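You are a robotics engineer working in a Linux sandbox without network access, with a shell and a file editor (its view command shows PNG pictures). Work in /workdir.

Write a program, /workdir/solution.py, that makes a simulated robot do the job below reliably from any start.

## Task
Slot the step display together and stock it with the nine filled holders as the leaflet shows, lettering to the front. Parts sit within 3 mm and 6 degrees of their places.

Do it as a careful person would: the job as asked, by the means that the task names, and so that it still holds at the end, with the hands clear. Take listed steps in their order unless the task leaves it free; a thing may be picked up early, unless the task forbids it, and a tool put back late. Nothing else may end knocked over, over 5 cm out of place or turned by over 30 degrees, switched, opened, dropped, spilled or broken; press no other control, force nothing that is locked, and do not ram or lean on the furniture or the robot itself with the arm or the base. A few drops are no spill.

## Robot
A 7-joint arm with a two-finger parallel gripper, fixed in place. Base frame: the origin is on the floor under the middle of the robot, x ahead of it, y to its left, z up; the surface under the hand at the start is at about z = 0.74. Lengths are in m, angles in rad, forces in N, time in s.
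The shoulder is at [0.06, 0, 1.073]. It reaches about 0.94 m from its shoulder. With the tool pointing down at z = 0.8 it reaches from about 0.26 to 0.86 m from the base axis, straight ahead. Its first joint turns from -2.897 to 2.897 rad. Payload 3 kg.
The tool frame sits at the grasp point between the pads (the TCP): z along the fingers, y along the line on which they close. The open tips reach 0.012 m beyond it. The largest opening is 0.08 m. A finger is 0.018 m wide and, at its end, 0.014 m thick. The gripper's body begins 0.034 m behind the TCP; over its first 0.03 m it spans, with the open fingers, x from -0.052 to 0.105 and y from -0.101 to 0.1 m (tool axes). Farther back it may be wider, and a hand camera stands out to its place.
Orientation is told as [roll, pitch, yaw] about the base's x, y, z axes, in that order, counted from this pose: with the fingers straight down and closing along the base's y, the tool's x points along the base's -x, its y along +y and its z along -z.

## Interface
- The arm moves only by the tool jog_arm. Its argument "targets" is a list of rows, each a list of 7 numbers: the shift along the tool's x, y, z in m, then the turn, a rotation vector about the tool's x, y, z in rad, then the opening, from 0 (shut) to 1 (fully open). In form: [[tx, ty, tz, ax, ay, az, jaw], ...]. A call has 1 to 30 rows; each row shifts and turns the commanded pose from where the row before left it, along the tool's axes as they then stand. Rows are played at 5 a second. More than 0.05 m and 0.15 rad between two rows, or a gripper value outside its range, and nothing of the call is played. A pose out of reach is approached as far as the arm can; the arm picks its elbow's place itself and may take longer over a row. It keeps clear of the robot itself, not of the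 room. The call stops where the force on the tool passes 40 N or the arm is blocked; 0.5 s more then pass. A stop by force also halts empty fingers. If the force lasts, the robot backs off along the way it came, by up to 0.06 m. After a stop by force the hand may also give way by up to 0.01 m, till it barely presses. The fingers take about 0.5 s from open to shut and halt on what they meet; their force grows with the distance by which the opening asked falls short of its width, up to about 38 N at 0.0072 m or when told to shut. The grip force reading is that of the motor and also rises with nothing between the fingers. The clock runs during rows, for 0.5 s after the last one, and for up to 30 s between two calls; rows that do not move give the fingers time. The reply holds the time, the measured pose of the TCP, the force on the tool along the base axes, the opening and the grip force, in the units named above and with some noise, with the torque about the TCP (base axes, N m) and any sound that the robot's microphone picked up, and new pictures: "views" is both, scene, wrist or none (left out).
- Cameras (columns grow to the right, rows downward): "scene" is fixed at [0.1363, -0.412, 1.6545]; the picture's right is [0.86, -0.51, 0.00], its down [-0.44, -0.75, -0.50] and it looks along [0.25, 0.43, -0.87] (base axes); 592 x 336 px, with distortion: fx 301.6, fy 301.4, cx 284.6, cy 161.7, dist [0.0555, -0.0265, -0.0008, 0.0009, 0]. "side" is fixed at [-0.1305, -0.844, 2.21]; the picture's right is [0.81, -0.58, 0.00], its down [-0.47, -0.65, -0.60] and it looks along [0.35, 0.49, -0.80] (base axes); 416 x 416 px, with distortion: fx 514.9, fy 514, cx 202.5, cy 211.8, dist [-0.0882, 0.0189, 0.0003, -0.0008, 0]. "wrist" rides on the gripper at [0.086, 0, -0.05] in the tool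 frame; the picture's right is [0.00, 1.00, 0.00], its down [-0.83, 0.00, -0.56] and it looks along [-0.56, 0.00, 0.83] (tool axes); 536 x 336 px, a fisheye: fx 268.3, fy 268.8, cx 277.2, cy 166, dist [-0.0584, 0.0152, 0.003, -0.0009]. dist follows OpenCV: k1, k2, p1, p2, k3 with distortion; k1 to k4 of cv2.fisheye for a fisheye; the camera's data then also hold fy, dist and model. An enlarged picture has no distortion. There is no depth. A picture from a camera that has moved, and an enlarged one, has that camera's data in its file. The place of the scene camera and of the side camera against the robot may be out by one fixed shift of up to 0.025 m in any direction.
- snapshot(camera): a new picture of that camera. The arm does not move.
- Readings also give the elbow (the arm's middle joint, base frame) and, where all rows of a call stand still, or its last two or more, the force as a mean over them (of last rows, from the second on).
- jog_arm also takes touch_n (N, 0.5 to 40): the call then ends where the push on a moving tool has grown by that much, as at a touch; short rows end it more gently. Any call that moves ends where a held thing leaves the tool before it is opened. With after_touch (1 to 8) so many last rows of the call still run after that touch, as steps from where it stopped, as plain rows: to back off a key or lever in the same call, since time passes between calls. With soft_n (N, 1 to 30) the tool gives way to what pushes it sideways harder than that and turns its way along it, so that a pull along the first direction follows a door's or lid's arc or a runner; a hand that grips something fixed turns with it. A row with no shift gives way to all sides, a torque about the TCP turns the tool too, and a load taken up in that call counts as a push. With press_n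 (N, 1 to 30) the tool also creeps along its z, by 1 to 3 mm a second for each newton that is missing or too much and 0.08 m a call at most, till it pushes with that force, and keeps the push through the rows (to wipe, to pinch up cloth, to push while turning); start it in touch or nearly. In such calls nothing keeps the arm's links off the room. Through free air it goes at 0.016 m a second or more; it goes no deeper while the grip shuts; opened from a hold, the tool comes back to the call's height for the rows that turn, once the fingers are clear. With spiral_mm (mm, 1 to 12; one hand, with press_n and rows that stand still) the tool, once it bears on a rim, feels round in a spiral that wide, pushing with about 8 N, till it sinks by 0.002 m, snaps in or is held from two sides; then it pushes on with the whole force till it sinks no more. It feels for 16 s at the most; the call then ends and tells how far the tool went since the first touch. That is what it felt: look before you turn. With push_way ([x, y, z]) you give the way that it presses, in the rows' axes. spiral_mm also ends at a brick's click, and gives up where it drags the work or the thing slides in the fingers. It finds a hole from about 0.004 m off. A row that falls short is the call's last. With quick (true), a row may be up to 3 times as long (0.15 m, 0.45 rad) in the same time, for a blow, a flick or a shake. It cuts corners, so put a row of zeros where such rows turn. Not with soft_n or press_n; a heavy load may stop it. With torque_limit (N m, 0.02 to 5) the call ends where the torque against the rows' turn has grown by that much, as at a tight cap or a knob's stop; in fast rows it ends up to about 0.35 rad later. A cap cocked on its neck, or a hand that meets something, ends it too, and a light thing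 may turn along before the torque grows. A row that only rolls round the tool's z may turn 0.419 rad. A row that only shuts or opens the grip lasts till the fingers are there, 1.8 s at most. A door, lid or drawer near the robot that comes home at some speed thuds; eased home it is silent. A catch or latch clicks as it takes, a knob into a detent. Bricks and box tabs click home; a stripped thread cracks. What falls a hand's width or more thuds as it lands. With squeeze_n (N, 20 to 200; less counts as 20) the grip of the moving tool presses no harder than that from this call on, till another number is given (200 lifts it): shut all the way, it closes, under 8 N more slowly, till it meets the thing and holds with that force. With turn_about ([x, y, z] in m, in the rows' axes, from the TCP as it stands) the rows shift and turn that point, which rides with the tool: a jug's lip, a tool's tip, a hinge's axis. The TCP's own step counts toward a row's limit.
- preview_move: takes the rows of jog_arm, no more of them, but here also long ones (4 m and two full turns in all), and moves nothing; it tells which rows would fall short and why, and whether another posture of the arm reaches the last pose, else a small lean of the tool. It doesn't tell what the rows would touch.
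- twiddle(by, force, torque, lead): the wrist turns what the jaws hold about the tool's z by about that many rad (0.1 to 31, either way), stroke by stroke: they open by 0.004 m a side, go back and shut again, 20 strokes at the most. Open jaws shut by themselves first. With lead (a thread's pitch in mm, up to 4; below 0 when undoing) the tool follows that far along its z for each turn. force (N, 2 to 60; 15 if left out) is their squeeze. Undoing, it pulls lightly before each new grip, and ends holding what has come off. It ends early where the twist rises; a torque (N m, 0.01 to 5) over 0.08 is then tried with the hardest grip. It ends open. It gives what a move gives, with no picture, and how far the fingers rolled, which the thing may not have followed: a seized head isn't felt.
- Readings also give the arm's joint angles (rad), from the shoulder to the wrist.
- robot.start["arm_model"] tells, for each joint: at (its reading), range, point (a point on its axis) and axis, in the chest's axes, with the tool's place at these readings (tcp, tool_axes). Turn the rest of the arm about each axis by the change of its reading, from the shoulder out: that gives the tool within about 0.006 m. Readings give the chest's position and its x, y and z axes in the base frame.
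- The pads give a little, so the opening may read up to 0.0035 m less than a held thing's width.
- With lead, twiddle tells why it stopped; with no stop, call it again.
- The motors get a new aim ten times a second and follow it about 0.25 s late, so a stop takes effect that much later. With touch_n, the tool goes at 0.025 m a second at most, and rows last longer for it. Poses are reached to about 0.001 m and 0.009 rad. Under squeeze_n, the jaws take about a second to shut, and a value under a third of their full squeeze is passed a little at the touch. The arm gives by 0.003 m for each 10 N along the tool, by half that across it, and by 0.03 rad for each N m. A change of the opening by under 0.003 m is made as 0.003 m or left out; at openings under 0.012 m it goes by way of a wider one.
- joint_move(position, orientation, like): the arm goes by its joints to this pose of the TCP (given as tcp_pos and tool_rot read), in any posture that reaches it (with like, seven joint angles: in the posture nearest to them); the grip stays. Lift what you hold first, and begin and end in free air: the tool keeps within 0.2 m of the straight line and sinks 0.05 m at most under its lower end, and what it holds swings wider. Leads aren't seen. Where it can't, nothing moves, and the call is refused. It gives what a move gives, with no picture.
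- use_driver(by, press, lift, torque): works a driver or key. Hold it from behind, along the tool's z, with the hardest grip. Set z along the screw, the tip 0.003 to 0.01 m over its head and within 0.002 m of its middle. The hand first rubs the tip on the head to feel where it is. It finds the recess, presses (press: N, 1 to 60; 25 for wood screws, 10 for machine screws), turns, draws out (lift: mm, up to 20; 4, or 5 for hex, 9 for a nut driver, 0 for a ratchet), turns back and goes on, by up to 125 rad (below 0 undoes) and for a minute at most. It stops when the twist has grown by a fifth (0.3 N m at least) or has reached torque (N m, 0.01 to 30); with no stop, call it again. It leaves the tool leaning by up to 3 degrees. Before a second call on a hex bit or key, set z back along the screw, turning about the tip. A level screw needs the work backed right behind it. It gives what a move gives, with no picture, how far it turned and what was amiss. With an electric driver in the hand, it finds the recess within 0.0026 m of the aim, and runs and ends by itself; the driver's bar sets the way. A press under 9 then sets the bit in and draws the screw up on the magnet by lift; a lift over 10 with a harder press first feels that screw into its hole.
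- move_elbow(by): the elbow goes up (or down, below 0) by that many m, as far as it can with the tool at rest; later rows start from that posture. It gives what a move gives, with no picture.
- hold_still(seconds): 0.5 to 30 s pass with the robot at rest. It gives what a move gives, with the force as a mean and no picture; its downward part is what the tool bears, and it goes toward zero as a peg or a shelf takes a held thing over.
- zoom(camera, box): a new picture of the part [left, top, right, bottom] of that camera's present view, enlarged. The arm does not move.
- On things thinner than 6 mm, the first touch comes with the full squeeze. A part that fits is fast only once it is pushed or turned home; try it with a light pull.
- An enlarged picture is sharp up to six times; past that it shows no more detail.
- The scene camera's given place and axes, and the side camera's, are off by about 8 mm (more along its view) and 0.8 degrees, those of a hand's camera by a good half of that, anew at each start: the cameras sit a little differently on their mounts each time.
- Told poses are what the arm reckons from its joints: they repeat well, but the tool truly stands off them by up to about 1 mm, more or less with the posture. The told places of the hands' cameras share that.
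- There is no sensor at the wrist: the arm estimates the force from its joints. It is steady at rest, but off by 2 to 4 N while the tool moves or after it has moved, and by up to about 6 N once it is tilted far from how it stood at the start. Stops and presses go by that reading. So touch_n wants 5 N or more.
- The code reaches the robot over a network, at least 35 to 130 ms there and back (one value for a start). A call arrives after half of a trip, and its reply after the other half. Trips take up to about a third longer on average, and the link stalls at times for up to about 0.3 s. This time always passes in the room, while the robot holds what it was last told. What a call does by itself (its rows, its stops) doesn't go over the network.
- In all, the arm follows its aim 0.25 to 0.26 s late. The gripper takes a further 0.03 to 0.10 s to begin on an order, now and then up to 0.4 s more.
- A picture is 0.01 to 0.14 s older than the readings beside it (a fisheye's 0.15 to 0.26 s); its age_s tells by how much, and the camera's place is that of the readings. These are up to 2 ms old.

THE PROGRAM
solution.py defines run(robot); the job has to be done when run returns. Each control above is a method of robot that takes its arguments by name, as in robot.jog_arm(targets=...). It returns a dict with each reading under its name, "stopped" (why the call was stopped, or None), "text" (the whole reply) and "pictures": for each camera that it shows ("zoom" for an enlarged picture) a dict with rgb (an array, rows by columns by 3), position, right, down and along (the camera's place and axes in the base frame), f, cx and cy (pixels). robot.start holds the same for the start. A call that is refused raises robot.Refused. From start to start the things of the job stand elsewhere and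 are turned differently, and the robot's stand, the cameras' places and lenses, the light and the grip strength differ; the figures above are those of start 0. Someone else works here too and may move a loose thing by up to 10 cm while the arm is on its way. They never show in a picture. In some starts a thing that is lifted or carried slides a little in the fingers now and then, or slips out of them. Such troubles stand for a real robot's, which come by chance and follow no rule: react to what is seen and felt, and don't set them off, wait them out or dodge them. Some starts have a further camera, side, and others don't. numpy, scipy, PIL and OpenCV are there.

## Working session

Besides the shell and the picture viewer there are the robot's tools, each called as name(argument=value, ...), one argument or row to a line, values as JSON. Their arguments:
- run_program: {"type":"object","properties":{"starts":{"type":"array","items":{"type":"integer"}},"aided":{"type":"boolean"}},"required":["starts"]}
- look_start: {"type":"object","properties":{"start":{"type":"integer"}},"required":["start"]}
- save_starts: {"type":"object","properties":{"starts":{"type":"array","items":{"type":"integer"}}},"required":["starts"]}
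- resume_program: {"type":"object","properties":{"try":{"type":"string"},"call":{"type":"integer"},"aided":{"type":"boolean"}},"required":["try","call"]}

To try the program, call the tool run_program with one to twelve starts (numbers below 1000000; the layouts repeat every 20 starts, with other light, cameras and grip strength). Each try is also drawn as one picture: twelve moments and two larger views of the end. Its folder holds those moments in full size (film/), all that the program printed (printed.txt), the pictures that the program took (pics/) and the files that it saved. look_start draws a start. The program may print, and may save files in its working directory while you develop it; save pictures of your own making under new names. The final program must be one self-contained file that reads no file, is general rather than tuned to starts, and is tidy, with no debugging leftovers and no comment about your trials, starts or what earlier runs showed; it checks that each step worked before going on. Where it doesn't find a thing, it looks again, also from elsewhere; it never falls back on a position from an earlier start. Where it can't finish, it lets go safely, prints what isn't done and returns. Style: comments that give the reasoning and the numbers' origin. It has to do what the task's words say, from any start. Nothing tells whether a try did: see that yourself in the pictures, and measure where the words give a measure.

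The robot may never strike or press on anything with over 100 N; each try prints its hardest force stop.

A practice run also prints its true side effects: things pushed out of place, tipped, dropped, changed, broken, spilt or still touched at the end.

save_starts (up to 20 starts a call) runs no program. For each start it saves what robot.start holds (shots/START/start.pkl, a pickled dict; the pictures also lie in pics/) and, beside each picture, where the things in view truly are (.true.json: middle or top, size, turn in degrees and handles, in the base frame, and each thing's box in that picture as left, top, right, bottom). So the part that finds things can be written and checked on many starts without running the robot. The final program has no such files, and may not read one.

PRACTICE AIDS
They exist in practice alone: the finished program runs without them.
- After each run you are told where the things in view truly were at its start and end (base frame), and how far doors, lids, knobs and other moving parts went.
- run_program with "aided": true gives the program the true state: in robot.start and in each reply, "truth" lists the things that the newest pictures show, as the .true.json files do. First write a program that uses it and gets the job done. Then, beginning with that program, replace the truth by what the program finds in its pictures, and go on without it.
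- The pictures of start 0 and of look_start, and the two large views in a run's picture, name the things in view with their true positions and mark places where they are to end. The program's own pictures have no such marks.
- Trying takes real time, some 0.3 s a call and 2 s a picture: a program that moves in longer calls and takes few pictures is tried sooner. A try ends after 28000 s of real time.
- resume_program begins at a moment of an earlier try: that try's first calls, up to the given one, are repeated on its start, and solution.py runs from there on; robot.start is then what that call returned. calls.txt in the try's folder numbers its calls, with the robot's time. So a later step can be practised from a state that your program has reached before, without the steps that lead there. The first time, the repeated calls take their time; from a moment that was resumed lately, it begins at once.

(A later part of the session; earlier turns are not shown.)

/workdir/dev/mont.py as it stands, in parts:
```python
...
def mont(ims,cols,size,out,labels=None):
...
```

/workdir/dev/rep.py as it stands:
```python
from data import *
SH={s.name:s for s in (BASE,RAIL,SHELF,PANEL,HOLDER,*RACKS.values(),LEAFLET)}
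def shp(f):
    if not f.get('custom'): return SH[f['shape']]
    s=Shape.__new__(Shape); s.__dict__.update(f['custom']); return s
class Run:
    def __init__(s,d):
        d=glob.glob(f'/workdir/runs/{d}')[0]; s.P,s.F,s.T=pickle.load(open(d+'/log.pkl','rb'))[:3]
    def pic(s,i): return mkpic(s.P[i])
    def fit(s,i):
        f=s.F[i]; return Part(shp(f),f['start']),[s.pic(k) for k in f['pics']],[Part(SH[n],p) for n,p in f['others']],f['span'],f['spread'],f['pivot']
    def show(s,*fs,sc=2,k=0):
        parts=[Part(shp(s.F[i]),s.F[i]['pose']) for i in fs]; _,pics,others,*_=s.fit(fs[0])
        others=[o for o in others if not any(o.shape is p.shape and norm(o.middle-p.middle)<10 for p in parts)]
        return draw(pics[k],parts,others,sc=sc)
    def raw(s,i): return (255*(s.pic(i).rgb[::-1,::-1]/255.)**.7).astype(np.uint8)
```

run_program(
  starts=[62,63,64,65,66,67,68,69,70,71,72,80],
  aided=true,
)

```text
start 62: the program ran to its end; ended at 771 s after 406 calls; force stops 0; side effects: none; picture: runs/030_start62/film.png
truly, at the start (base frame, m): stepped side panel middle [0.234, 0.653, 0.797], turned -135.0 degrees; stepped side panel middle [0.266, 0.684, 0.797], turned -135.0 degrees; name board middle [0.253, 0.301, 0.759], turned -45.0 degrees; pocket shelf middle [0.069, 0.496, 0.758], turned -45.0 degrees; filled gift holder middle [0.534, 0.212, 0.804], turned -47.0 degrees; filled gift holder middle [0.405, 0.199, 0.804], turned -40.0 degrees; filled gift holder middle [0.663, 0.224, 0.804], turned -33.0 degrees; notched rail middle [0.279, 0.327, 0.759], turned -45.0 degrees; pocket shelf middle [0.126, 0.553, 0.758], turned -45.0 degrees; filled gift holder middle [0.521, 0.083, 0.804], turned -51.0 degrees; filled gift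 holder middle [0.547, 0.34, 0.804], turned -44.0 degrees; filled gift holder middle [0.463, 0.141, 0.804], turned -37.0 degrees; notched rail middle [0.304, 0.352, 0.759], turned -45.0 degrees; pocket shelf middle [0.182, 0.61, 0.758], turned -45.0 degrees; filled gift holder middle [0.582, 0.156, 0.804], turned -112.0 degrees; filled gift holder middle [0.605, 0.307, 0.804], turned 135.0 degrees
truly, at the end (base frame, m): stepped side panel middle [0.33, 0.51, 0.801], turned -45.0 degrees; stepped side panel middle [0.462, 0.379, 0.801], turned -45.0 degrees; name board middle [0.343, 0.392, 0.775], turned -45.0 degrees; pocket shelf middle [0.069, 0.496, 0.758], turned -45.0 degrees; filled gift holder middle [0.534, 0.212, 0.804], turned -47.0 degrees; filled gift holder middle [0.405, 0.199, 0.804], turned -40.0 degrees; filled gift holder middle [0.663, 0.224, 0.804], turned -33.0 degrees; notched rail middle [0.422, 0.471, 0.831], turned -45.0 degrees; pocket shelf middle [0.126, 0.553, 0.758], turned -45.0 degrees; filled gift holder middle [0.521, 0.083, 0.804], turned -51.0 degrees; filled gift holder middle [0.547, 0.34, 0.804], turned -44.0 degrees; filled gift holder middle [0.463, 0.141, 0.804], turned -37.0 degrees; notched rail middle [0.383, 0.431, 0.803], turned -45.0 degrees; pocket shelf middle [0.182, 0.61, 0.758], turned -45.0 degrees; filled gift holder middle [0.582, 0.156, 0.804], turned -112.0 degrees; filled gift holder middle [0.605, 0.307, 0.804], turned 135.0 degrees
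seated 5

start 63: the program ran to its end; ended at 1377 s after 703 calls; force stops 0; side effects: none; picture: runs/030_start63/film.png
truly, at the start (base frame, m): stepped side panel middle [0.627, 0.296, 0.797], turned 180.0 degrees; stepped side panel middle [0.672, 0.296, 0.797], turned 180.0 degrees; name board middle [0.392, 0.034, 0.759], turned -90.0 degrees; pocket shelf middle [0.4, 0.302, 0.758], turned -90.0 degrees; filled gift holder middle [0.527, -0.228, 0.804], turned -92.0 degrees; filled gift holder middle [0.427, -0.146, 0.804], turned -85.0 degrees; filled gift holder middle [0.627, -0.31, 0.804], turned -78.0 degrees; notched rail middle [0.428, 0.034, 0.759], turned -90.0 degrees; pocket shelf middle [0.48, 0.302, 0.758], turned -90.0 degrees; filled gift holder middle [0.444, -0.311, 0.804], turned 140.0 degrees; filled gift holder middle [0.62, -0.14, 0.804], turned 78.0 degrees; filled gift holder middle [0.442, -0.211, 0.804], turned -91.0 degrees; notched rail middle [0.464, 0.034, 0.759], turned -90.0 degrees; pocket shelf middle [0.56, 0.302, 0.758], turned -90.0 degrees; filled gift holder middle [0.527, -0.31, 0.804], turned -100.0 degrees; filled gift holder middle [0.627, -0.228, 0.804], turned -93.0 degrees
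truly, at the end (base frame, m): stepped side panel middle [0.594, 0.127, 0.801], turned -90.0 degrees; stepped side panel middle [0.594, -0.059, 0.801], turned -90.0 degrees; name board middle [0.386, 0.034, 0.755], turned 90.0 degrees; pocket shelf middle [0.4, 0.302, 0.758], turned -90.0 degrees; filled gift holder middle [0.527, -0.228, 0.804], turned -92.0 degrees; filled gift holder middle [0.427, -0.146, 0.804], turned -85.0 degrees; filled gift holder middle [0.627, -0.31, 0.804], turned -78.0 degrees; notched rail middle [0.631, 0.035, 0.831], turned -90.0 degrees; pocket shelf middle [0.655, 0.304, 0.758], turned -90.0 degrees; filled gift holder middle [0.444, -0.311, 0.804], turned 140.0 degrees; filled gift holder middle [0.62, -0.14, 0.804], turned 78.0 degrees; filled gift holder middle [0.442, -0.211, 0.804], turned -91.0 degrees; notched rail middle [0.575, 0.034, 0.803], turned -90.0 degrees; pocket shelf middle [0.56, 0.302, 0.758], turned -90.0 degrees; filled gift holder middle [0.527, -0.31, 0.804], turned -100.0 degrees; filled gift holder middle [0.627, -0.228, 0.804], turned -93.0 degrees
seated 4

start 64: the program ran to its end; ended at 1399 s after 736 calls; force stops 0; side effects: none; picture: runs/030_start64/film.png
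truly, at the start (base frame, m): stepped side panel middle [0.269, 0.759, 0.797], turned -135.0 degrees; stepped side panel middle [0.301, 0.791, 0.797], turned -135.0 degrees; name board middle [0.289, 0.407, 0.759], turned -45.0 degrees; pocket shelf middle [0.105, 0.602, 0.758], turned -45.0 degrees; filled gift holder middle [0.569, 0.318, 0.804], turned -47.0 degrees; filled gift holder middle [0.441, 0.305, 0.804], turned -40.0 degrees; filled gift holder middle [0.698, 0.33, 0.804], turned -33.0 degrees; notched rail middle [0.314, 0.433, 0.759], turned -45.0 degrees; pocket shelf middle [0.161, 0.659, 0.758], turned -45.0 degrees; filled gift holder middle [0.561, 0.207, 0.804], turned 34.0 degrees; filled gift holder middle [0.582, 0.446, 0.804], turned -44.0 degrees; filled gift holder middle [0.499, 0.247, 0.804], turned -37.0 degrees; notched rail middle [0.339, 0.458, 0.759], turned -45.0 degrees; pocket shelf middle [0.218, 0.716, 0.758], turned -45.0 degrees; filled gift holder middle [0.627, 0.26, 0.804], turned -55.0 degrees; filled gift holder middle [0.64, 0.388, 0.804], turned -48.0 degrees
truly, at the end (base frame, m): stepped side panel middle [0.366, 0.616, 0.801], turned -45.0 degrees; stepped side panel middle [0.498, 0.485, 0.801], turned -45.0 degrees; name board middle [0.379, 0.498, 0.775], turned -45.0 degrees; pocket shelf middle [0.105, 0.603, 0.758], turned -45.0 degrees; filled gift holder middle [0.569, 0.318, 0.804], turned -47.0 degrees; filled gift holder middle [0.441, 0.305, 0.804], turned -40.0 degrees; filled gift holder middle [0.698, 0.33, 0.804], turned -33.0 degrees; notched rail middle [0.459, 0.577, 0.831], turned -45.0 degrees; pocket shelf middle [0.161, 0.659, 0.758], turned -45.0 degrees; filled gift holder middle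 [0.561, 0.207, 0.804], turned 34.0 degrees; filled gift holder middle [0.582, 0.446, 0.804], turned -44.0 degrees; filled gift holder middle [0.499, 0.247, 0.804], turned -37.0 degrees; notched rail middle [0.419, 0.537, 0.803], turned -45.0 degrees; pocket shelf middle [0.218, 0.716, 0.758], turned -45.0 degrees; filled gift holder middle [0.627, 0.26, 0.804], turned -55.0 degrees; filled gift holder middle [0.64, 0.388, 0.804], turned -48.0 degrees
seated 5

start 65: the program ran to its end; ended at 586 s after 336 calls; force stops 0; side effects: none; picture: runs/030_start65/film.png
truly, at the start (base frame, m): stepped side panel middle [0.305, 0.723, 0.797], turned -135.0 degrees; stepped side panel middle [0.337, 0.755, 0.797], turned -135.0 degrees; name board middle [0.324, 0.372, 0.759], turned -45.0 degrees; pocket shelf middle [0.14, 0.567, 0.758], turned -45.0 degrees; filled gift holder middle [0.605, 0.282, 0.804], turned -47.0 degrees; filled gift holder middle [0.476, 0.27, 0.804], turned -40.0 degrees; filled gift holder middle [0.733, 0.295, 0.804], turned -33.0 degrees; notched rail middle [0.349, 0.397, 0.759], turned -45.0 degrees; pocket shelf middle [0.197, 0.624, 0.758], turned -45.0 degrees; filled gift holder middle [0.592, 0.154, 0.804], turned -51.0 degrees; filled gift holder middle [0.617, 0.411, 0.804], turned -44.0 degrees; filled gift holder middle [0.534, 0.212, 0.804], turned -37.0 degrees; notched rail middle [0.375, 0.423, 0.759], turned -45.0 degrees; pocket shelf middle [0.253, 0.68, 0.758], turned -45.0 degrees; filled gift holder middle [0.68, 0.216, 0.804], turned 66.0 degrees; filled gift holder middle [0.675, 0.353, 0.804], turned -48.0 degrees
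truly, at the end (base frame, m): stepped side panel middle [0.401, 0.581, 0.801], turned -45.0 degrees; stepped side panel middle [0.533, 0.449, 0.801], turned -45.0 degrees; name board middle [0.493, 0.508, 0.76], turned 49.0 degrees; pocket shelf middle [0.14, 0.567, 0.758], turned -45.0 degrees; filled gift holder middle [0.605, 0.282, 0.804], turned -47.0 degrees; filled gift holder middle [0.476, 0.27, 0.804], turned -40.0 degrees; filled gift holder middle [0.733, 0.295, 0.804], turned -33.0 degrees; notched rail middle [0.349, 0.397, 0.759], turned -45.0 degrees; pocket shelf middle [0.197, 0.624, 0.758], turned -45.0 degrees; filled gift holder middle [0.592, 0.154, 0.804], turned -51.0 degrees; filled gift holder middle [0.617, 0.411, 0.804], turned -44.0 degrees; filled gift holder middle [0.534, 0.212, 0.804], turned -37.0 degrees; notched rail middle [0.375, 0.423, 0.759], turned -45.0 degrees; pocket shelf middle [0.253, 0.68, 0.758], turned -45.0 degrees; filled gift holder middle [0.68, 0.216, 0.804], turned 66.0 degrees; filled gift holder middle [0.675, 0.353, 0.804], turned -48.0 degrees
seated 2

start 66: the program ran to its end; ended at 1165 s after 608 calls; force stops 0; side effects: none; picture: runs/030_start66/film.png
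truly, at the start (base frame, m): stepped side panel middle [0.163, 0.653, 0.797], turned -135.0 degrees; stepped side panel middle [0.195, 0.684, 0.797], turned -135.0 degrees; name board middle [0.182, 0.301, 0.759], turned -45.0 degrees; pocket shelf middle [-0.001, 0.496, 0.758], turned -45.0 degrees; filled gift holder middle [0.463, 0.212, 0.804], turned -47.0 degrees; filled gift holder middle [0.315, 0.198, 0.804], turned 137.0 degrees; filled gift holder middle [0.592, 0.224, 0.804], turned -33.0 degrees; notched rail middle [0.208, 0.327, 0.759], turned -45.0 degrees; pocket shelf middle [0.055, 0.553, 0.758], turned -45.0 degrees; filled gift holder middle [0.433, 0.093, 0.804], turned -134.0 degrees; filled gift holder middle [0.476, 0.34, 0.804], turned -44.0 degrees; filled gift holder middle [0.378, 0.126, 0.804], turned -173.0 degrees; notched rail middle [0.233, 0.352, 0.759], turned -45.0 degrees; pocket shelf middle [0.112, 0.61, 0.758], turned -45.0 degrees; filled gift holder middle [0.521, 0.154, 0.804], turned -55.0 degrees; filled gift holder middle [0.534, 0.282, 0.804], turned -48.0 degrees
truly, at the end (base frame, m): stepped side panel middle [0.259, 0.51, 0.801], turned -45.0 degrees; stepped side panel middle [0.391, 0.378, 0.801], turned -45.0 degrees; name board middle [0.272, 0.391, 0.775], turned -45.0 degrees; pocket shelf middle [-0.001, 0.496, 0.758], turned -45.0 degrees; filled gift holder middle [0.463, 0.212, 0.804], turned -47.0 degrees; filled gift holder middle [0.315, 0.198, 0.804], turned 137.0 degrees; filled gift holder middle [0.592, 0.224, 0.804], turned -33.0 degrees; notched rail middle [0.311, 0.431, 0.803], turned -45.0 degrees; pocket shelf middle [0.055, 0.553, 0.758], turned -45.0 degrees; filled gift holder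 middle [0.433, 0.093, 0.804], turned -134.0 degrees; filled gift holder middle [0.476, 0.34, 0.804], turned -44.0 degrees; filled gift holder middle [0.378, 0.126, 0.804], turned -172.0 degrees; notched rail middle [0.351, 0.47, 0.831], turned 135.0 degrees; pocket shelf middle [0.112, 0.609, 0.758], turned -45.0 degrees; filled gift holder middle [0.521, 0.154, 0.804], turned -55.0 degrees; filled gift holder middle [0.534, 0.282, 0.804], turned -48.0 degrees
seated 5

start 67: the program ran to its end; ended at 799 s after 419 calls; force stops 0; side effects: none; picture: runs/030_start67/film.png
truly, at the start (base frame, m): stepped side panel middle [0.163, 0.723, 0.797], turned -135.0 degrees; stepped side panel middle [0.195, 0.755, 0.797], turned -135.0 degrees; name board middle [0.182, 0.372, 0.759], turned -45.0 degrees; pocket shelf middle [-0.001, 0.567, 0.758], turned -45.0 degrees; filled gift holder middle [0.477, 0.295, 0.804], turned 38.0 degrees; filled gift holder middle [0.335, 0.27, 0.804], turned -40.0 degrees; filled gift holder middle [0.609, 0.295, 0.804], turned -77.0 degrees; notched rail middle [0.208, 0.397, 0.759], turned -45.0 degrees; pocket shelf middle [0.055, 0.624, 0.758], turned -45.0 degrees; filled gift holder middle [0.435, 0.143, 0.804], turned 157.0 degrees; filled gift holder middle [0.476, 0.411, 0.804], turned -44.0 degrees; filled gift holder middle [0.393, 0.212, 0.804], turned -37.0 degrees; notched rail middle [0.233, 0.423, 0.759], turned -45.0 degrees; pocket shelf middle [0.112, 0.68, 0.758], turned -45.0 degrees; filled gift holder middle [0.521, 0.224, 0.804], turned -55.0 degrees; filled gift holder middle [0.534, 0.353, 0.804], turned -48.0 degrees
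truly, at the end (base frame, m): stepped side panel middle [0.259, 0.581, 0.801], turned -45.0 degrees; stepped side panel middle [0.391, 0.449, 0.801], turned -45.0 degrees; name board middle [0.272, 0.462, 0.775], turned -45.0 degrees; pocket shelf middle [-0.001, 0.567, 0.758], turned -45.0 degrees; filled gift holder middle [0.477, 0.295, 0.804], turned 38.0 degrees; filled gift holder middle [0.335, 0.27, 0.804], turned -40.0 degrees; filled gift holder middle [0.609, 0.295, 0.804], turned -77.0 degrees; notched rail middle [0.351, 0.541, 0.831], turned -45.0 degrees; pocket shelf middle [0.055, 0.624, 0.758], turned -45.0 degrees; filled gift holder middle [0.435, 0.143, 0.804], turned 157.0 degrees; filled gift holder middle [0.476, 0.411, 0.804], turned -44.0 degrees; filled gift holder middle [0.393, 0.212, 0.804], turned -37.0 degrees; notched rail middle [0.312, 0.501, 0.803], turned -45.0 degrees; pocket shelf middle [0.112, 0.68, 0.758], turned -45.0 degrees; filled gift holder middle [0.521, 0.224, 0.804], turned -55.0 degrees; filled gift holder middle [0.534, 0.353, 0.804], turned -48.0 degrees
seated 5

start 68: the program ran to its end; ended at 1293 s after 686 calls; force stops 0; side effects: none; picture: runs/030_start68/film.png
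truly, at the start (base frame, m): stepped side panel middle [0.269, 0.688, 0.797], turned -135.0 degrees; stepped side panel middle [0.301, 0.72, 0.797], turned -135.0 degrees; name board middle [0.288, 0.337, 0.759], turned -45.0 degrees; pocket shelf middle [0.105, 0.532, 0.758], turned -45.0 degrees; filled gift holder middle [0.569, 0.247, 0.804], turned -47.0 degrees; filled gift holder middle [0.455, 0.245, 0.804], turned 24.0 degrees; filled gift holder middle [0.698, 0.26, 0.804], turned -33.0 degrees; notched rail middle [0.314, 0.362, 0.759], turned -45.0 degrees; pocket shelf middle [0.161, 0.588, 0.758], turned -45.0 degrees; filled gift holder middle [0.557, 0.118, 0.804], turned -51.0 degrees; filled gift holder middle [0.582, 0.376, 0.804], turned -44.0 degrees; filled gift holder middle [0.499, 0.176, 0.804], turned -37.0 degrees; notched rail middle [0.339, 0.387, 0.759], turned -45.0 degrees; pocket shelf middle [0.218, 0.645, 0.758], turned -45.0 degrees; filled gift holder middle [0.638, 0.205, 0.804], turned -140.0 degrees; filled gift holder middle [0.64, 0.318, 0.804], turned -48.0 degrees
truly, at the end (base frame, m): stepped side panel middle [0.382, 0.571, 0.801], turned -45.0 degrees; stepped side panel middle [0.515, 0.441, 0.801], turned -45.0 degrees; name board middle [0.396, 0.453, 0.775], turned -44.0 degrees; pocket shelf middle [0.105, 0.532, 0.758], turned -45.0 degrees; filled gift holder middle [0.569, 0.247, 0.804], turned -47.0 degrees; filled gift holder middle [0.455, 0.245, 0.804], turned 24.0 degrees; filled gift holder middle [0.698, 0.26, 0.804], turned -33.0 degrees; notched rail middle [0.475, 0.533, 0.831], turned -45.0 degrees; pocket shelf middle [0.162, 0.589, 0.758], turned -45.0 degrees; filled gift holder middle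 [0.557, 0.118, 0.804], turned -51.0 degrees; filled gift holder middle [0.582, 0.376, 0.804], turned -44.0 degrees; filled gift holder middle [0.499, 0.176, 0.804], turned -37.0 degrees; notched rail middle [0.435, 0.493, 0.803], turned -44.0 degrees; pocket shelf middle [0.218, 0.645, 0.758], turned -45.0 degrees; filled gift holder middle [0.638, 0.205, 0.804], turned -140.0 degrees; filled gift holder middle [0.64, 0.318, 0.804], turned -48.0 degrees
seated 5

start 69: the program ran to its end; ended at 1609 s after 871 calls; force stops 0; side effects: none; picture: runs/030_start69/film.png
truly, at the start (base frame, m): stepped side panel middle [0.234, 0.794, 0.797], turned -135.0 degrees; stepped side panel middle [0.266, 0.826, 0.797], turned -135.0 degrees; name board middle [0.253, 0.443, 0.759], turned -45.0 degrees; pocket shelf middle [0.069, 0.638, 0.758], turned -45.0 degrees; filled gift holder middle [0.534, 0.353, 0.804], turned -47.0 degrees; filled gift holder middle [0.42, 0.351, 0.804], turned -88.0 degrees; filled gift holder middle [0.661, 0.352, 0.804], turned -67.0 degrees; notched rail middle [0.279, 0.468, 0.759], turned -45.0 degrees; pocket shelf middle [0.126, 0.694, 0.758], turned -45.0 degrees; filled gift holder middle [0.521, 0.224, 0.804], turned -51.0 degrees; filled gift holder middle [0.536, 0.492, 0.804], turned -138.0 degrees; filled gift holder middle [0.463, 0.282, 0.804], turned -37.0 degrees; notched rail middle [0.304, 0.494, 0.759], turned -45.0 degrees; pocket shelf middle [0.182, 0.751, 0.758], turned -45.0 degrees; filled gift holder middle [0.592, 0.295, 0.804], turned -55.0 degrees; filled gift holder middle [0.605, 0.424, 0.804], turned -48.0 degrees
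truly, at the end (base frame, m): stepped side panel middle [0.33, 0.651, 0.801], turned -45.0 degrees; stepped side panel middle [0.461, 0.52, 0.801], turned -45.0 degrees; name board middle [0.343, 0.532, 0.775], turned -45.0 degrees; pocket shelf middle [0.069, 0.638, 0.758], turned -45.0 degrees; filled gift holder middle [0.534, 0.353, 0.804], turned -47.0 degrees; filled gift holder middle [0.42, 0.351, 0.804], turned -88.0 degrees; filled gift holder middle [0.661, 0.351, 0.804], turned -66.0 degrees; notched rail middle [0.421, 0.612, 0.831], turned -45.0 degrees; pocket shelf middle [0.126, 0.694, 0.758], turned -45.0 degrees; filled gift holder middle [0.521, 0.224, 0.804], turned -51.0 degrees; filled gift holder middle [0.536, 0.492, 0.804], turned -138.0 degrees; filled gift holder middle [0.463, 0.282, 0.804], turned -37.0 degrees; notched rail middle [0.382, 0.572, 0.803], turned -45.0 degrees; pocket shelf middle [0.182, 0.751, 0.758], turned -45.0 degrees; filled gift holder middle [0.592, 0.295, 0.804], turned -55.0 degrees; filled gift holder middle [0.605, 0.424, 0.804], turned -48.0 degrees
seated 5

start 70: the program ran to its end; ended at 1117 s after 526 calls; force stops 0; side effects: none; picture: runs/030_start70/film.png
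truly, at the start (base frame, m): stepped side panel middle [0.234, 0.723, 0.797], turned -135.0 degrees; stepped side panel middle [0.266, 0.755, 0.797], turned -135.0 degrees; name board middle [0.253, 0.372, 0.759], turned -45.0 degrees; pocket shelf middle [0.069, 0.567, 0.758], turned -45.0 degrees; filled gift holder middle [0.539, 0.302, 0.804], turned 140.0 degrees; filled gift holder middle [0.413, 0.284, 0.804], turned -44.0 degrees; filled gift holder middle [0.663, 0.295, 0.804], turned -33.0 degrees; notched rail middle [0.279, 0.397, 0.759], turned -45.0 degrees; pocket shelf middle [0.126, 0.624, 0.758], turned -45.0 degrees; filled gift holder middle [0.515, 0.163, 0.804], turned 116.0 degrees; filled gift holder middle [0.547, 0.411, 0.804], turned -44.0 degrees; filled gift holder middle [0.463, 0.212, 0.804], turned -37.0 degrees; notched rail middle [0.304, 0.423, 0.759], turned -45.0 degrees; pocket shelf middle [0.182, 0.68, 0.758], turned -45.0 degrees; filled gift holder middle [0.592, 0.224, 0.804], turned -55.0 degrees; filled gift holder middle [0.605, 0.353, 0.804], turned -48.0 degrees
truly, at the end (base frame, m): stepped side panel middle [0.33, 0.581, 0.801], turned -45.0 degrees; stepped side panel middle [0.462, 0.449, 0.801], turned -45.0 degrees; name board middle [0.23, 0.591, 0.765], turned 45.0 degrees; pocket shelf middle [0.069, 0.567, 0.758], turned -45.0 degrees; filled gift holder middle [0.539, 0.302, 0.804], turned 140.0 degrees; filled gift holder middle [0.413, 0.285, 0.804], turned -44.0 degrees; filled gift holder middle [0.663, 0.295, 0.804], turned -33.0 degrees; notched rail middle [0.279, 0.397, 0.759], turned -45.0 degrees; pocket shelf middle [0.126, 0.625, 0.758], turned -47.0 degrees; filled gift holder middle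 [0.515, 0.163, 0.804], turned 116.0 degrees; filled gift holder middle [0.547, 0.411, 0.804], turned -44.0 degrees; filled gift holder middle [0.463, 0.212, 0.804], turned -37.0 degrees; notched rail middle [0.304, 0.423, 0.759], turned -45.0 degrees; pocket shelf middle [0.183, 0.68, 0.758], turned -45.0 degrees; filled gift holder middle [0.592, 0.224, 0.804], turned -55.0 degrees; filled gift holder middle [0.605, 0.353, 0.804], turned -48.0 degrees
seated 2

start 71: the program ran to its end; ended at 1064 s after 504 calls; force stops 1, the hardest at 40 N; side effects: none; picture: runs/030_start71/film.png
truly, at the start (base frame, m): stepped side panel middle [0.34, 0.688, 0.797], turned -135.0 degrees; stepped side panel middle [0.372, 0.72, 0.797], turned -135.0 degrees; name board middle [0.359, 0.337, 0.759], turned -45.0 degrees; pocket shelf middle [0.175, 0.532, 0.758], turned -45.0 degrees; filled gift holder middle [0.64, 0.247, 0.804], turned -47.0 degrees; filled gift holder middle [0.511, 0.234, 0.804], turned -40.0 degrees; filled gift holder middle [0.769, 0.26, 0.804], turned -33.0 degrees; notched rail middle [0.385, 0.362, 0.759], turned -45.0 degrees; pocket shelf middle [0.232, 0.588, 0.758], turned -45.0 degrees; filled gift holder middle [0.627, 0.118, 0.804], turned -51.0 degrees; filled gift holder middle [0.653, 0.376, 0.804], turned -44.0 degrees; filled gift holder middle [0.576, 0.182, 0.804], turned 17.0 degrees; notched rail middle [0.41, 0.387, 0.759], turned -45.0 degrees; pocket shelf middle [0.289, 0.645, 0.758], turned -45.0 degrees; filled gift holder middle [0.698, 0.189, 0.804], turned -55.0 degrees; filled gift holder middle [0.718, 0.328, 0.804], turned -27.0 degrees
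truly, at the end (base frame, m): stepped side panel middle [0.436, 0.545, 0.801], turned -45.0 degrees; stepped side panel middle [0.568, 0.414, 0.801], turned -45.0 degrees; name board middle [0.335, 0.556, 0.765], turned -165.0 degrees; pocket shelf middle [0.175, 0.532, 0.758], turned -45.0 degrees; filled gift holder middle [0.64, 0.247, 0.804], turned -47.0 degrees; filled gift holder middle [0.511, 0.234, 0.804], turned -40.0 degrees; filled gift holder middle [0.769, 0.26, 0.804], turned -33.0 degrees; notched rail middle [0.385, 0.362, 0.759], turned -45.0 degrees; pocket shelf middle [0.232, 0.588, 0.758], turned -45.0 degrees; filled gift holder middle [0.627, 0.118, 0.804], turned -51.0 degrees; filled gift holder middle [0.653, 0.376, 0.804], turned -44.0 degrees; filled gift holder middle [0.576, 0.182, 0.804], turned 17.0 degrees; notched rail middle [0.41, 0.387, 0.759], turned -45.0 degrees; pocket shelf middle [0.288, 0.646, 0.758], turned -44.0 degrees; filled gift holder middle [0.698, 0.189, 0.804], turned -55.0 degrees; filled gift holder middle [0.718, 0.328, 0.804], turned -27.0 degrees
seated 2

start 72: the program ran to its end; ended at 1687 s after 860 calls; force stops 0; side effects: none; picture: runs/030_start72/film.png
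truly, at the start (base frame, m): stepped side panel middle [0.305, 0.653, 0.797], turned -135.0 degrees; stepped side panel middle [0.337, 0.684, 0.797], turned -135.0 degrees; name board middle [0.324, 0.301, 0.759], turned -45.0 degrees; pocket shelf middle [0.14, 0.496, 0.758], turned -45.0 degrees; filled gift holder middle [0.605, 0.212, 0.804], turned -47.0 degrees; filled gift holder middle [0.468, 0.211, 0.804], turned 121.0 degrees; filled gift holder middle [0.733, 0.224, 0.804], turned -33.0 degrees; notched rail middle [0.349, 0.327, 0.759], turned -45.0 degrees; pocket shelf middle [0.197, 0.553, 0.758], turned -45.0 degrees; filled gift holder middle [0.592, 0.083, 0.804], turned -51.0 degrees; filled gift holder middle [0.617, 0.34, 0.804], turned -44.0 degrees; filled gift holder middle [0.534, 0.141, 0.804], turned -37.0 degrees; notched rail middle [0.375, 0.352, 0.759], turned -45.0 degrees; pocket shelf middle [0.253, 0.61, 0.758], turned -45.0 degrees; filled gift holder middle [0.663, 0.154, 0.804], turned -55.0 degrees; filled gift holder middle [0.675, 0.282, 0.804], turned -48.0 degrees
truly, at the end (base frame, m): stepped side panel middle [0.401, 0.51, 0.801], turned -45.0 degrees; stepped side panel middle [0.533, 0.379, 0.801], turned -45.0 degrees; name board middle [0.414, 0.392, 0.775], turned -45.0 degrees; pocket shelf middle [0.14, 0.496, 0.758], turned -45.0 degrees; filled gift holder middle [0.605, 0.211, 0.804], turned -47.0 degrees; filled gift holder middle [0.468, 0.21, 0.804], turned 121.0 degrees; filled gift holder middle [0.733, 0.224, 0.804], turned -33.0 degrees; notched rail middle [0.32, 0.361, 0.755], turned -51.0 degrees; pocket shelf middle [0.196, 0.553, 0.758], turned -45.0 degrees; filled gift holder middle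 [0.592, 0.083, 0.804], turned -51.0 degrees; filled gift holder middle [0.617, 0.34, 0.804], turned -44.0 degrees; filled gift holder middle [0.534, 0.141, 0.804], turned -37.0 degrees; notched rail middle [0.454, 0.431, 0.803], turned -45.0 degrees; pocket shelf middle [0.253, 0.609, 0.758], turned -45.0 degrees; filled gift holder middle [0.663, 0.153, 0.804], turned -55.0 degrees; filled gift holder middle [0.675, 0.282, 0.804], turned -48.0 degrees
seated 4

start 80: the program ran to its end; ended at 1995 s after 904 calls; force stops 1, the hardest at 40 N; side effects: none; picture: runs/030_start80/film.png
truly, at the start (base frame, m): stepped side panel middle [0.577, 0.296, 0.797], turned -180.0 degrees; stepped side panel middle [0.622, 0.296, 0.797], turned -180.0 degrees; name board middle [0.342, 0.034, 0.759], turned -90.0 degrees; pocket shelf middle [0.35, 0.302, 0.758], turned -90.0 degrees; filled gift holder middle [0.477, -0.228, 0.804], turned -92.0 degrees; filled gift holder middle [0.377, -0.146, 0.804], turned -85.0 degrees; filled gift holder middle [0.577, -0.31, 0.804], turned -78.0 degrees; notched rail middle [0.378, 0.034, 0.759], turned -90.0 degrees; pocket shelf middle [0.43, 0.302, 0.758], turned -90.0 degrees; filled gift holder middle [0.377, -0.31, 0.804], turned -96.0 degrees; filled gift holder middle [0.574, -0.163, 0.804], turned 3.0 degrees; filled gift holder middle [0.37, -0.235, 0.804], turned 178.0 degrees; notched rail middle [0.414, 0.034, 0.759], turned -90.0 degrees; pocket shelf middle [0.51, 0.302, 0.758], turned -90.0 degrees; filled gift holder middle [0.477, -0.31, 0.804], turned -100.0 degrees; filled gift holder middle [0.577, -0.228, 0.804], turned -93.0 degrees
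truly, at the end (base frame, m): stepped side panel middle [0.545, 0.127, 0.801], turned -90.0 degrees; stepped side panel middle [0.544, -0.059, 0.801], turned -90.0 degrees; name board middle [0.444, 0.176, 0.748], turned -7.0 degrees; pocket shelf middle [0.35, 0.302, 0.758], turned -90.0 degrees; filled gift holder middle [0.477, -0.228, 0.804], turned -92.0 degrees; filled gift holder middle [0.377, -0.146, 0.804], turned -85.0 degrees; filled gift holder middle [0.577, -0.31, 0.804], turned -78.0 degrees; notched rail middle [0.445, 0.082, 0.756], turned -92.0 degrees; pocket shelf middle [0.43, 0.302, 0.758], turned -90.0 degrees; filled gift holder middle [0.377, -0.31, 0.804], turned -96.0 degrees; filled gift holder middle [0.574, -0.163, 0.804], turned 3.0 degrees; filled gift holder middle [0.37, -0.235, 0.804], turned 178.0 degrees; notched rail middle [0.525, 0.034, 0.803], turned -90.0 degrees; pocket shelf middle [0.51, 0.302, 0.758], turned -90.0 degrees; filled gift holder middle [0.477, -0.31, 0.804], turned -100.0 degrees; filled gift holder middle [0.577, -0.228, 0.804], turned -93.0 degrees
seated 3
```

```bash
cd /workdir; for s in 62 63 64 65 66 67 68 69 70 71 72 80; do echo "## $s"; dev/sum 030 $s | cut -c1-900; done
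```

```text
## 62

 D rail;p42 S 0.8 [-86 48 12|0 0 1.0] ;
 D rail;p67 S 0.8 [-82 43 33|0 0.2 0.9] ;
 D rail;p91 S 0.8 [-153 44 0.9|0 0 1.0] ;
## 63

 D rail;p42 S 0.7 [-105 50 -10|1.0 0 0] ;p45 Rto 26;p47 ! the held thing left the tool;p59 S 0.4 [-37 173 -7.9|-0.9 0 -0.4] ;p67 S 0.1 [37 -2.2 77|0 0 1.0] ;p75 S 0.6 [-97 269 -12|-0.8 0 0.5] ;p77 R 54 T;p88 S 0.8 [60 269 -0.5|0 0 1.0] ;p89 !! no rescue rail 0;p90 !! no rescue rail 0;
 D rail;p116 S 0.8 [-135 51 8.0|0 0 1.0] ;p129 ! no part for the front rail is in sight and in reach;p139 ! no part for the front rail is in sight and in reach;
## 64

 D rail;p42 S 0.6 [-189 48 -2.8|-0.9 0 -0.2] ;p45 Rto 26;p46 ! something is in the way;p57 S 0.4 [36 0 59|-0.6 0 0.7] ;p65 S 0.6 [-172 -0.2 6.6|-0.3 0 0.9] ;p68 Rto 4;p83 ! the front rail doesn't go in;p101 S 0.7 [-59 136 0.9|0 0 1.0] ;
 D rail;p127 S 0.8 [-26 39 51|0 0.3 0.9] ;
 D rail;p151 S 0.6 [-105 47 -9.5|-1.0 0 0] ;p153 Rto 26;p156 levered 3.6;
## 65

 D rail;p42 S 0.7 [-151 49 -5.2|-0.9 0 -0.4] ;p45 Rto 26;p47 !! {'the forearm leant on something, up to 6 N': ''};p47 !! {'the forearm leant on something, up to 10 N': ''};p48 ! the display isn't where it was;p49 !! {'heard': 'thud'};p59 S 0.9 [14 -24 1.5|1.0 0 0] ;p60 ! a pose is out of reach;p63 ! a pose is out of reach;p65 ! a pose is out of reach;p68 ! a pose is out of reach;p71 ! a pose is out of reach;
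## 66

 D rail;p43 S 0.8 [-202 48 0.8|0 0 1.0] ;
 D rail;p72 S 0.7 [-44 45 28|0.9 0.2 0] ;p74 Rto 26;p75 ! there is no free rack on which to stand the rail up;p90 S 0.7 [-43 45 28|0.9 0.2 0] ;p92 Rto 26;p94 ! the held thing left the tool;p111 S 0.8 [-215 -0.2 1.6|0 0 1.0] ;
 D rail;p135 S 0.8 [-24 42 51|0 0.3 0.9] ;
## 67

 D rail;p44 S 0.8 [-196 56 8.7|0 0 1.0] ;
 D rail;p69 S 0.8 [-21 42 44|0 0.3 0.9] ;
 D rail;p93 S 0.8 [-166 47 1.2|0 0 1.0] ;
## 68

 D rail;p43 S 0.7 [-144 47 -4.5|-0.9 0 0.4] ;p46 Rto 26;p49 ! the rail isn't held as it should be;p65 S 0.6 [-157 184 7.6|1.0 0 0] ;p68 Rto 26;p69 ! something is in the way;p86 S 0.7 [-133 -3.7 -9.6|-1.0 0 0] ;p89 !! no rescue rail 0;p90 !! no rescue rail 0;p98 Rto 26;p101 levered 3.3;
 D rail;p116 S 0.6 [-171 16 13|0.9 -0.1 0] ;p119 Rto 26;p122 levered 3.3;
 D rail;p144 S 0.7 [-121 42 -9.6|1.0 0 0] ;p146 Rto 26;p149 levered 3.3;
## 69

 D rail;p42 S 0.8 [-106 53 0.5|0 0 1.0] ;p45 Rto 4;p60 ! the front rail doesn't go in;p76 S 0.7 [-198 -10 4.9|-0.3 0 0.9] ;p79 Rto 4;p94 ! the front rail doesn't go in;p112 S 0.7 [-29 179 6.8|1.0 0 0] ;p115 Rto 26;p117 ! the held thing left the tool;p134 S 0.8 [-213 0.2 0.4|0 0 1.0] ;
 D rail;p159 S 0.8 [-113 43 0|0 0 1.0] ;
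 D rail;p183 S 0.8 [-75 45 42|0 0 1.0] ;
## 70

 D rail;p42 S 0.7 [-187 44 -2.3|1.0 0 0] ;p45 Rto 26;p46 ! something is in the way;p62 S 0.7 [-63 172 7.2|1.0 0 0] ;p65 Rto 26;p66 ! something is in the way;p84 S 0.8 [-64 170 7.2|-1.0 0 0] ;p87 Rto 26;p87 !! draw back [1.0 0.4 0.2 2.0 0 0.6 2.0];p88 ! something is in the way;p106 S 0.7 [-64 171 7.1|-1.0 0 0] ;p109 Rto 26;p109 !! draw back [1.0 0.4 0.2 2.0 0 0.6 2.0];p110 ! something is in the way;p128 S 0.7 [-63 171 7.2|1.0 0 0] ;
## 71

 D rail;p42 S 0.7 [-102 41 -4.3|-0.8 0 0.5] ;p45 Rto 26;p46 ! the force on the tool passed its limit at 40 N (the r;p61 S 0.7 [-106 41 -10|-1.0 0 0] ;p64 Rto 26;p65 ! something is in the way;p83 S 0.7 [-65 171 6.5|1.0 0 0] ;p86 Rto 26;p87 ! something is in the way;p105 S 0.6 [-64 173 6.7|1.0 0 0] ;p108 Rto 26;p109 ! something is in the way;p127 S 0.6 [-63 171 6.5|1.0 0 0] ;
## 72

 D rail;p43 S 0.7 [-144 47 -2.4|-1.0 0 0] ;p46 Rto 26;p47 ! something is in the way;p62 S 0.8 [-189 -0.5 -4.4|0.8 0 0.5] ;p65 !! no rescue rail 0;p66 !! no rescue rail 0;
 D rail;p92 S 0.9 [-165 47 0.8|0 0 1.0] ;p95 Rto 26;p111 ! the front rail doesn't go in;p127 S 0.7 [-33 167 6.7|1.0 0 0] ;p130 Rto 26;p131 ! there is no free rack on which to stand the rail up;p148 S 0.7 [-33 168 7.0|1.0 0 0] ;p151 Rto 26;p152 ! something is in the way;p170 S 0.7 [-38 178 7.1|-1.0 0 0] ;p173 Rto 26;p176 levered 3.4;
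 D rail;p197 S 0.8 [-163 45 -2.6|1.0 0 0] ;
## 80
p21 ! the held thing left the tool;p35 S 0.7 [0 90 3.0|0 1.0 0] ;p37 R 66 F;p48 S 0.7 [-23 167 2.3|0 0.9 -0.1] ;p48 Rto 56;p50 ! the side panel isn't held as it should be;p66 S 0.6 [-23 167 2.3|0 0.9 -0.1] ;p68 Rto 56;p70 ! the side panel isn't held as it should be;p88 S 0.7 [-22 168 2.3|0 0.9 -0.1] ;p90 !! no rescue shelf 21;p90 !! no rescue shelf 21;p90 Rto 56;p92 ! the side panel isn't held as it should be;p110 S 0.7 [-49 41 2.9|0 1.0 0] ;p112 Rto 56;p118 Rto 4;p118 !! draw back [2.3 0.3 -2.0 2.9 0.6 0.4 -0.3];p119 ! the force on the tool passed its limit at 40 N (the ;p135 S 0.6 [-102 134 -10|1.0 0 0] ;p138 !! draw back [0.6 0 -0.2 2.6 0 0.3 2.0];p140 !! draw back [0.6 0 -0.2 2.6 0 0.3 2.0];
 D rail;p156 S 0.6 [-35 49 28|-0.8 0.2 -0.4] ;p158 Rto 26;p161 levered 3.3;p162 ! the held thing left the tool;p178 S 0.8 [-42 2.0 12|0 0 1.0] ;p180 Rto 4;p186 !! draw back [0.6 0 -0.2 2.6 0 0.3 2.0];p187 !! draw back [0.6 0.1 -0.2 2.6 0 0.4 2.0];
 D rail;
```

```bash
cd /workdir && cat > dev/lg <<'EOF'
#!/bin/bash
# lg RUN START first last
grep -v "align\|preview\|found\|still\|fallen" /workdir/runs/$1_start$2/log.txt | awk -v a=$3 -v b=$4 '{p=substr($2,2)+0; if(p>=a&&p<=b) print}' | sed 's/ f[0-9]* */ /' | cut -c1-${5:-125}
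EOF
chmod +x dev/lg; dev/lg 030 70 45 49; dev/lg 030 70 65 69; echo; dev/lg 030 71 45 47;  dev/lg 030 71 64 67; echo; dev/lg 030 64 45 47; cat > dev/t1.py <<'EOF'
from rep import *
Q=Run('030_start70'); R=Run('030_start71')
mont([Q.raw(i) for i in (46,47,66,67)]+[R.raw(i) for i in (46,47,65,66)],4,440,'/tmp/m.png')
EOF
dev/py t1.py
```

```text
c174 p45 lettering 0.03
c175 p45 == RESCUE to front rail 26 0.15 0.00
c180 p46 pick 0.87 [0.19 0.26 0.21 -1.16 0.01 -1.49]
c182 p46 down [0.19 -0.38 -0.60 1.59 6.04 0.30] [1.30 -0.90 -1.40]
c183 p46 shut 24.80 27.80 [1.40 -0.60 -1.30]
c185 p46 carry 7 64.19
c187 p46 !! SETBACK something is in the way
c189 p47 grip 0.77 [-0.18 0.41 -0.69 -1.79 1.42 -1.14] 24.80 
c190 p47 carry 28 63.50
c194 p48 grip 0.77 [-0.07 -0.12 0.04 -0.31 -0.67 1.35] 24.80 
c196 p48 set down True [-0.48 -0.78 -0.84 0.00 -3.93 0.20] [2.10 -0.30 -2.20]
c256 p65 lettering 0.01
c257 p65 == RESCUE to front rail 26 0.15 0.00
c263 p66 pick 0.88 [0.23 0.47 -0.31 0.08 0.23 -1.89]
c265 p66 down [0.21 0.01 0.13 -0.32 0.85 4.45] [3.50 1.00 -0.40]
c266 p66 shut 24.80 27.60 [3.50 0.90 -0.40]
c268 p66 carry 28 62.46
c270 p66 !! SETBACK something is in the way
c272 p67 grip 0.84 [0.56 -0.01 -0.38 -0.54 -1.73 -0.03] 24.80 
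c273 p67 carry 29 62.42
c277 p68 grip 0.84 [-0.05 -0.12 0.06 -0.13 -1.19 0.37] 24.80 
c279 p68 set down True [0.00 -0.24 0.18 3.45 -3.71 1.03] [0.60 -1.00 0.30]

c177 p45 lettering 0.18
c178 p45 == RESCUE to front rail 26 0.00 0.00
c183 p46 pick 0.86 [-0.36 0.96 -0.52 -0.45 1.94 -0.16]
c185 p46 down [0.24 0.24 -0.07 5.61 1.92 -2.09] [0.10 2.50 1.10]
c186 p46 !! jog_arm stopped in row 1: the force on the tool passed its limit at 40 N (the readings are from after the stop); 
c186 p46 !! SETBACK stopped in row 1: the force on the tool passed its limit at 40 N (the readings are from after the stop)
c188 p47 grip 0.20 [-8.39 -0.47 5.28 -0.30 0.60 -0.08] 18.00 MOVED
c189 p47 set down False None [1.20 0.30 2.40]
c249 p64 lettering 0.19
c250 p64 == RESCUE to front rail 26 0.15 0.00
c255 p65 pick 0.80 [0.29 0.73 -0.40 -0.03 -0.25 1.38]
c257 p65 down [0.30 -0.08 0.03 -0.77 0.54 1.89] [-0.80 2.70 0.70]
c258 p65 shut 24.80 34.20 [-0.30 1.50 0.20]
c260 p65 carry 7 64.76
c262 p65 !! SETBACK something is in the way
c264 p66 grip 0.74 [-0.87 -0.44 -1.43 -0.25 -4.92 -2.13] 24.80 
c265 p66 carry 28 48.43
c268 p67 grip 0.82 [0.05 0.13 -0.18 -0.51 0.60 1.37] 24.80 
c270 p67 set down True [-1.01 0.53 0.20 -5.04 2.24 1.58] [0.00 1.60 1.10]

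c183 p45 lettering 0.18
c184 p45 == RESCUE to front rail 26 0.00 0.00
c189 p46 pick 0.78 [0.16 0.31 -0.43 2.14 -1.07 1.05]
c191 p46 down [-0.12 0.04 0.62 4.64 2.39 2.88] [-0.30 -1.00 1.40]
c192 p46 shut 24.70 24.80 [-0.30 -0.60 2.00]
c194 p46 carry 6 53.88
c196 p46 !! SETBACK something is in the way
c198 p47 grip 0.59 [-3.50 0.97 1.76 -1.31 -0.25 -7.90] 24.70 MOVED
c199 p47 set down True None [1.00 -1.50 1.40]
```

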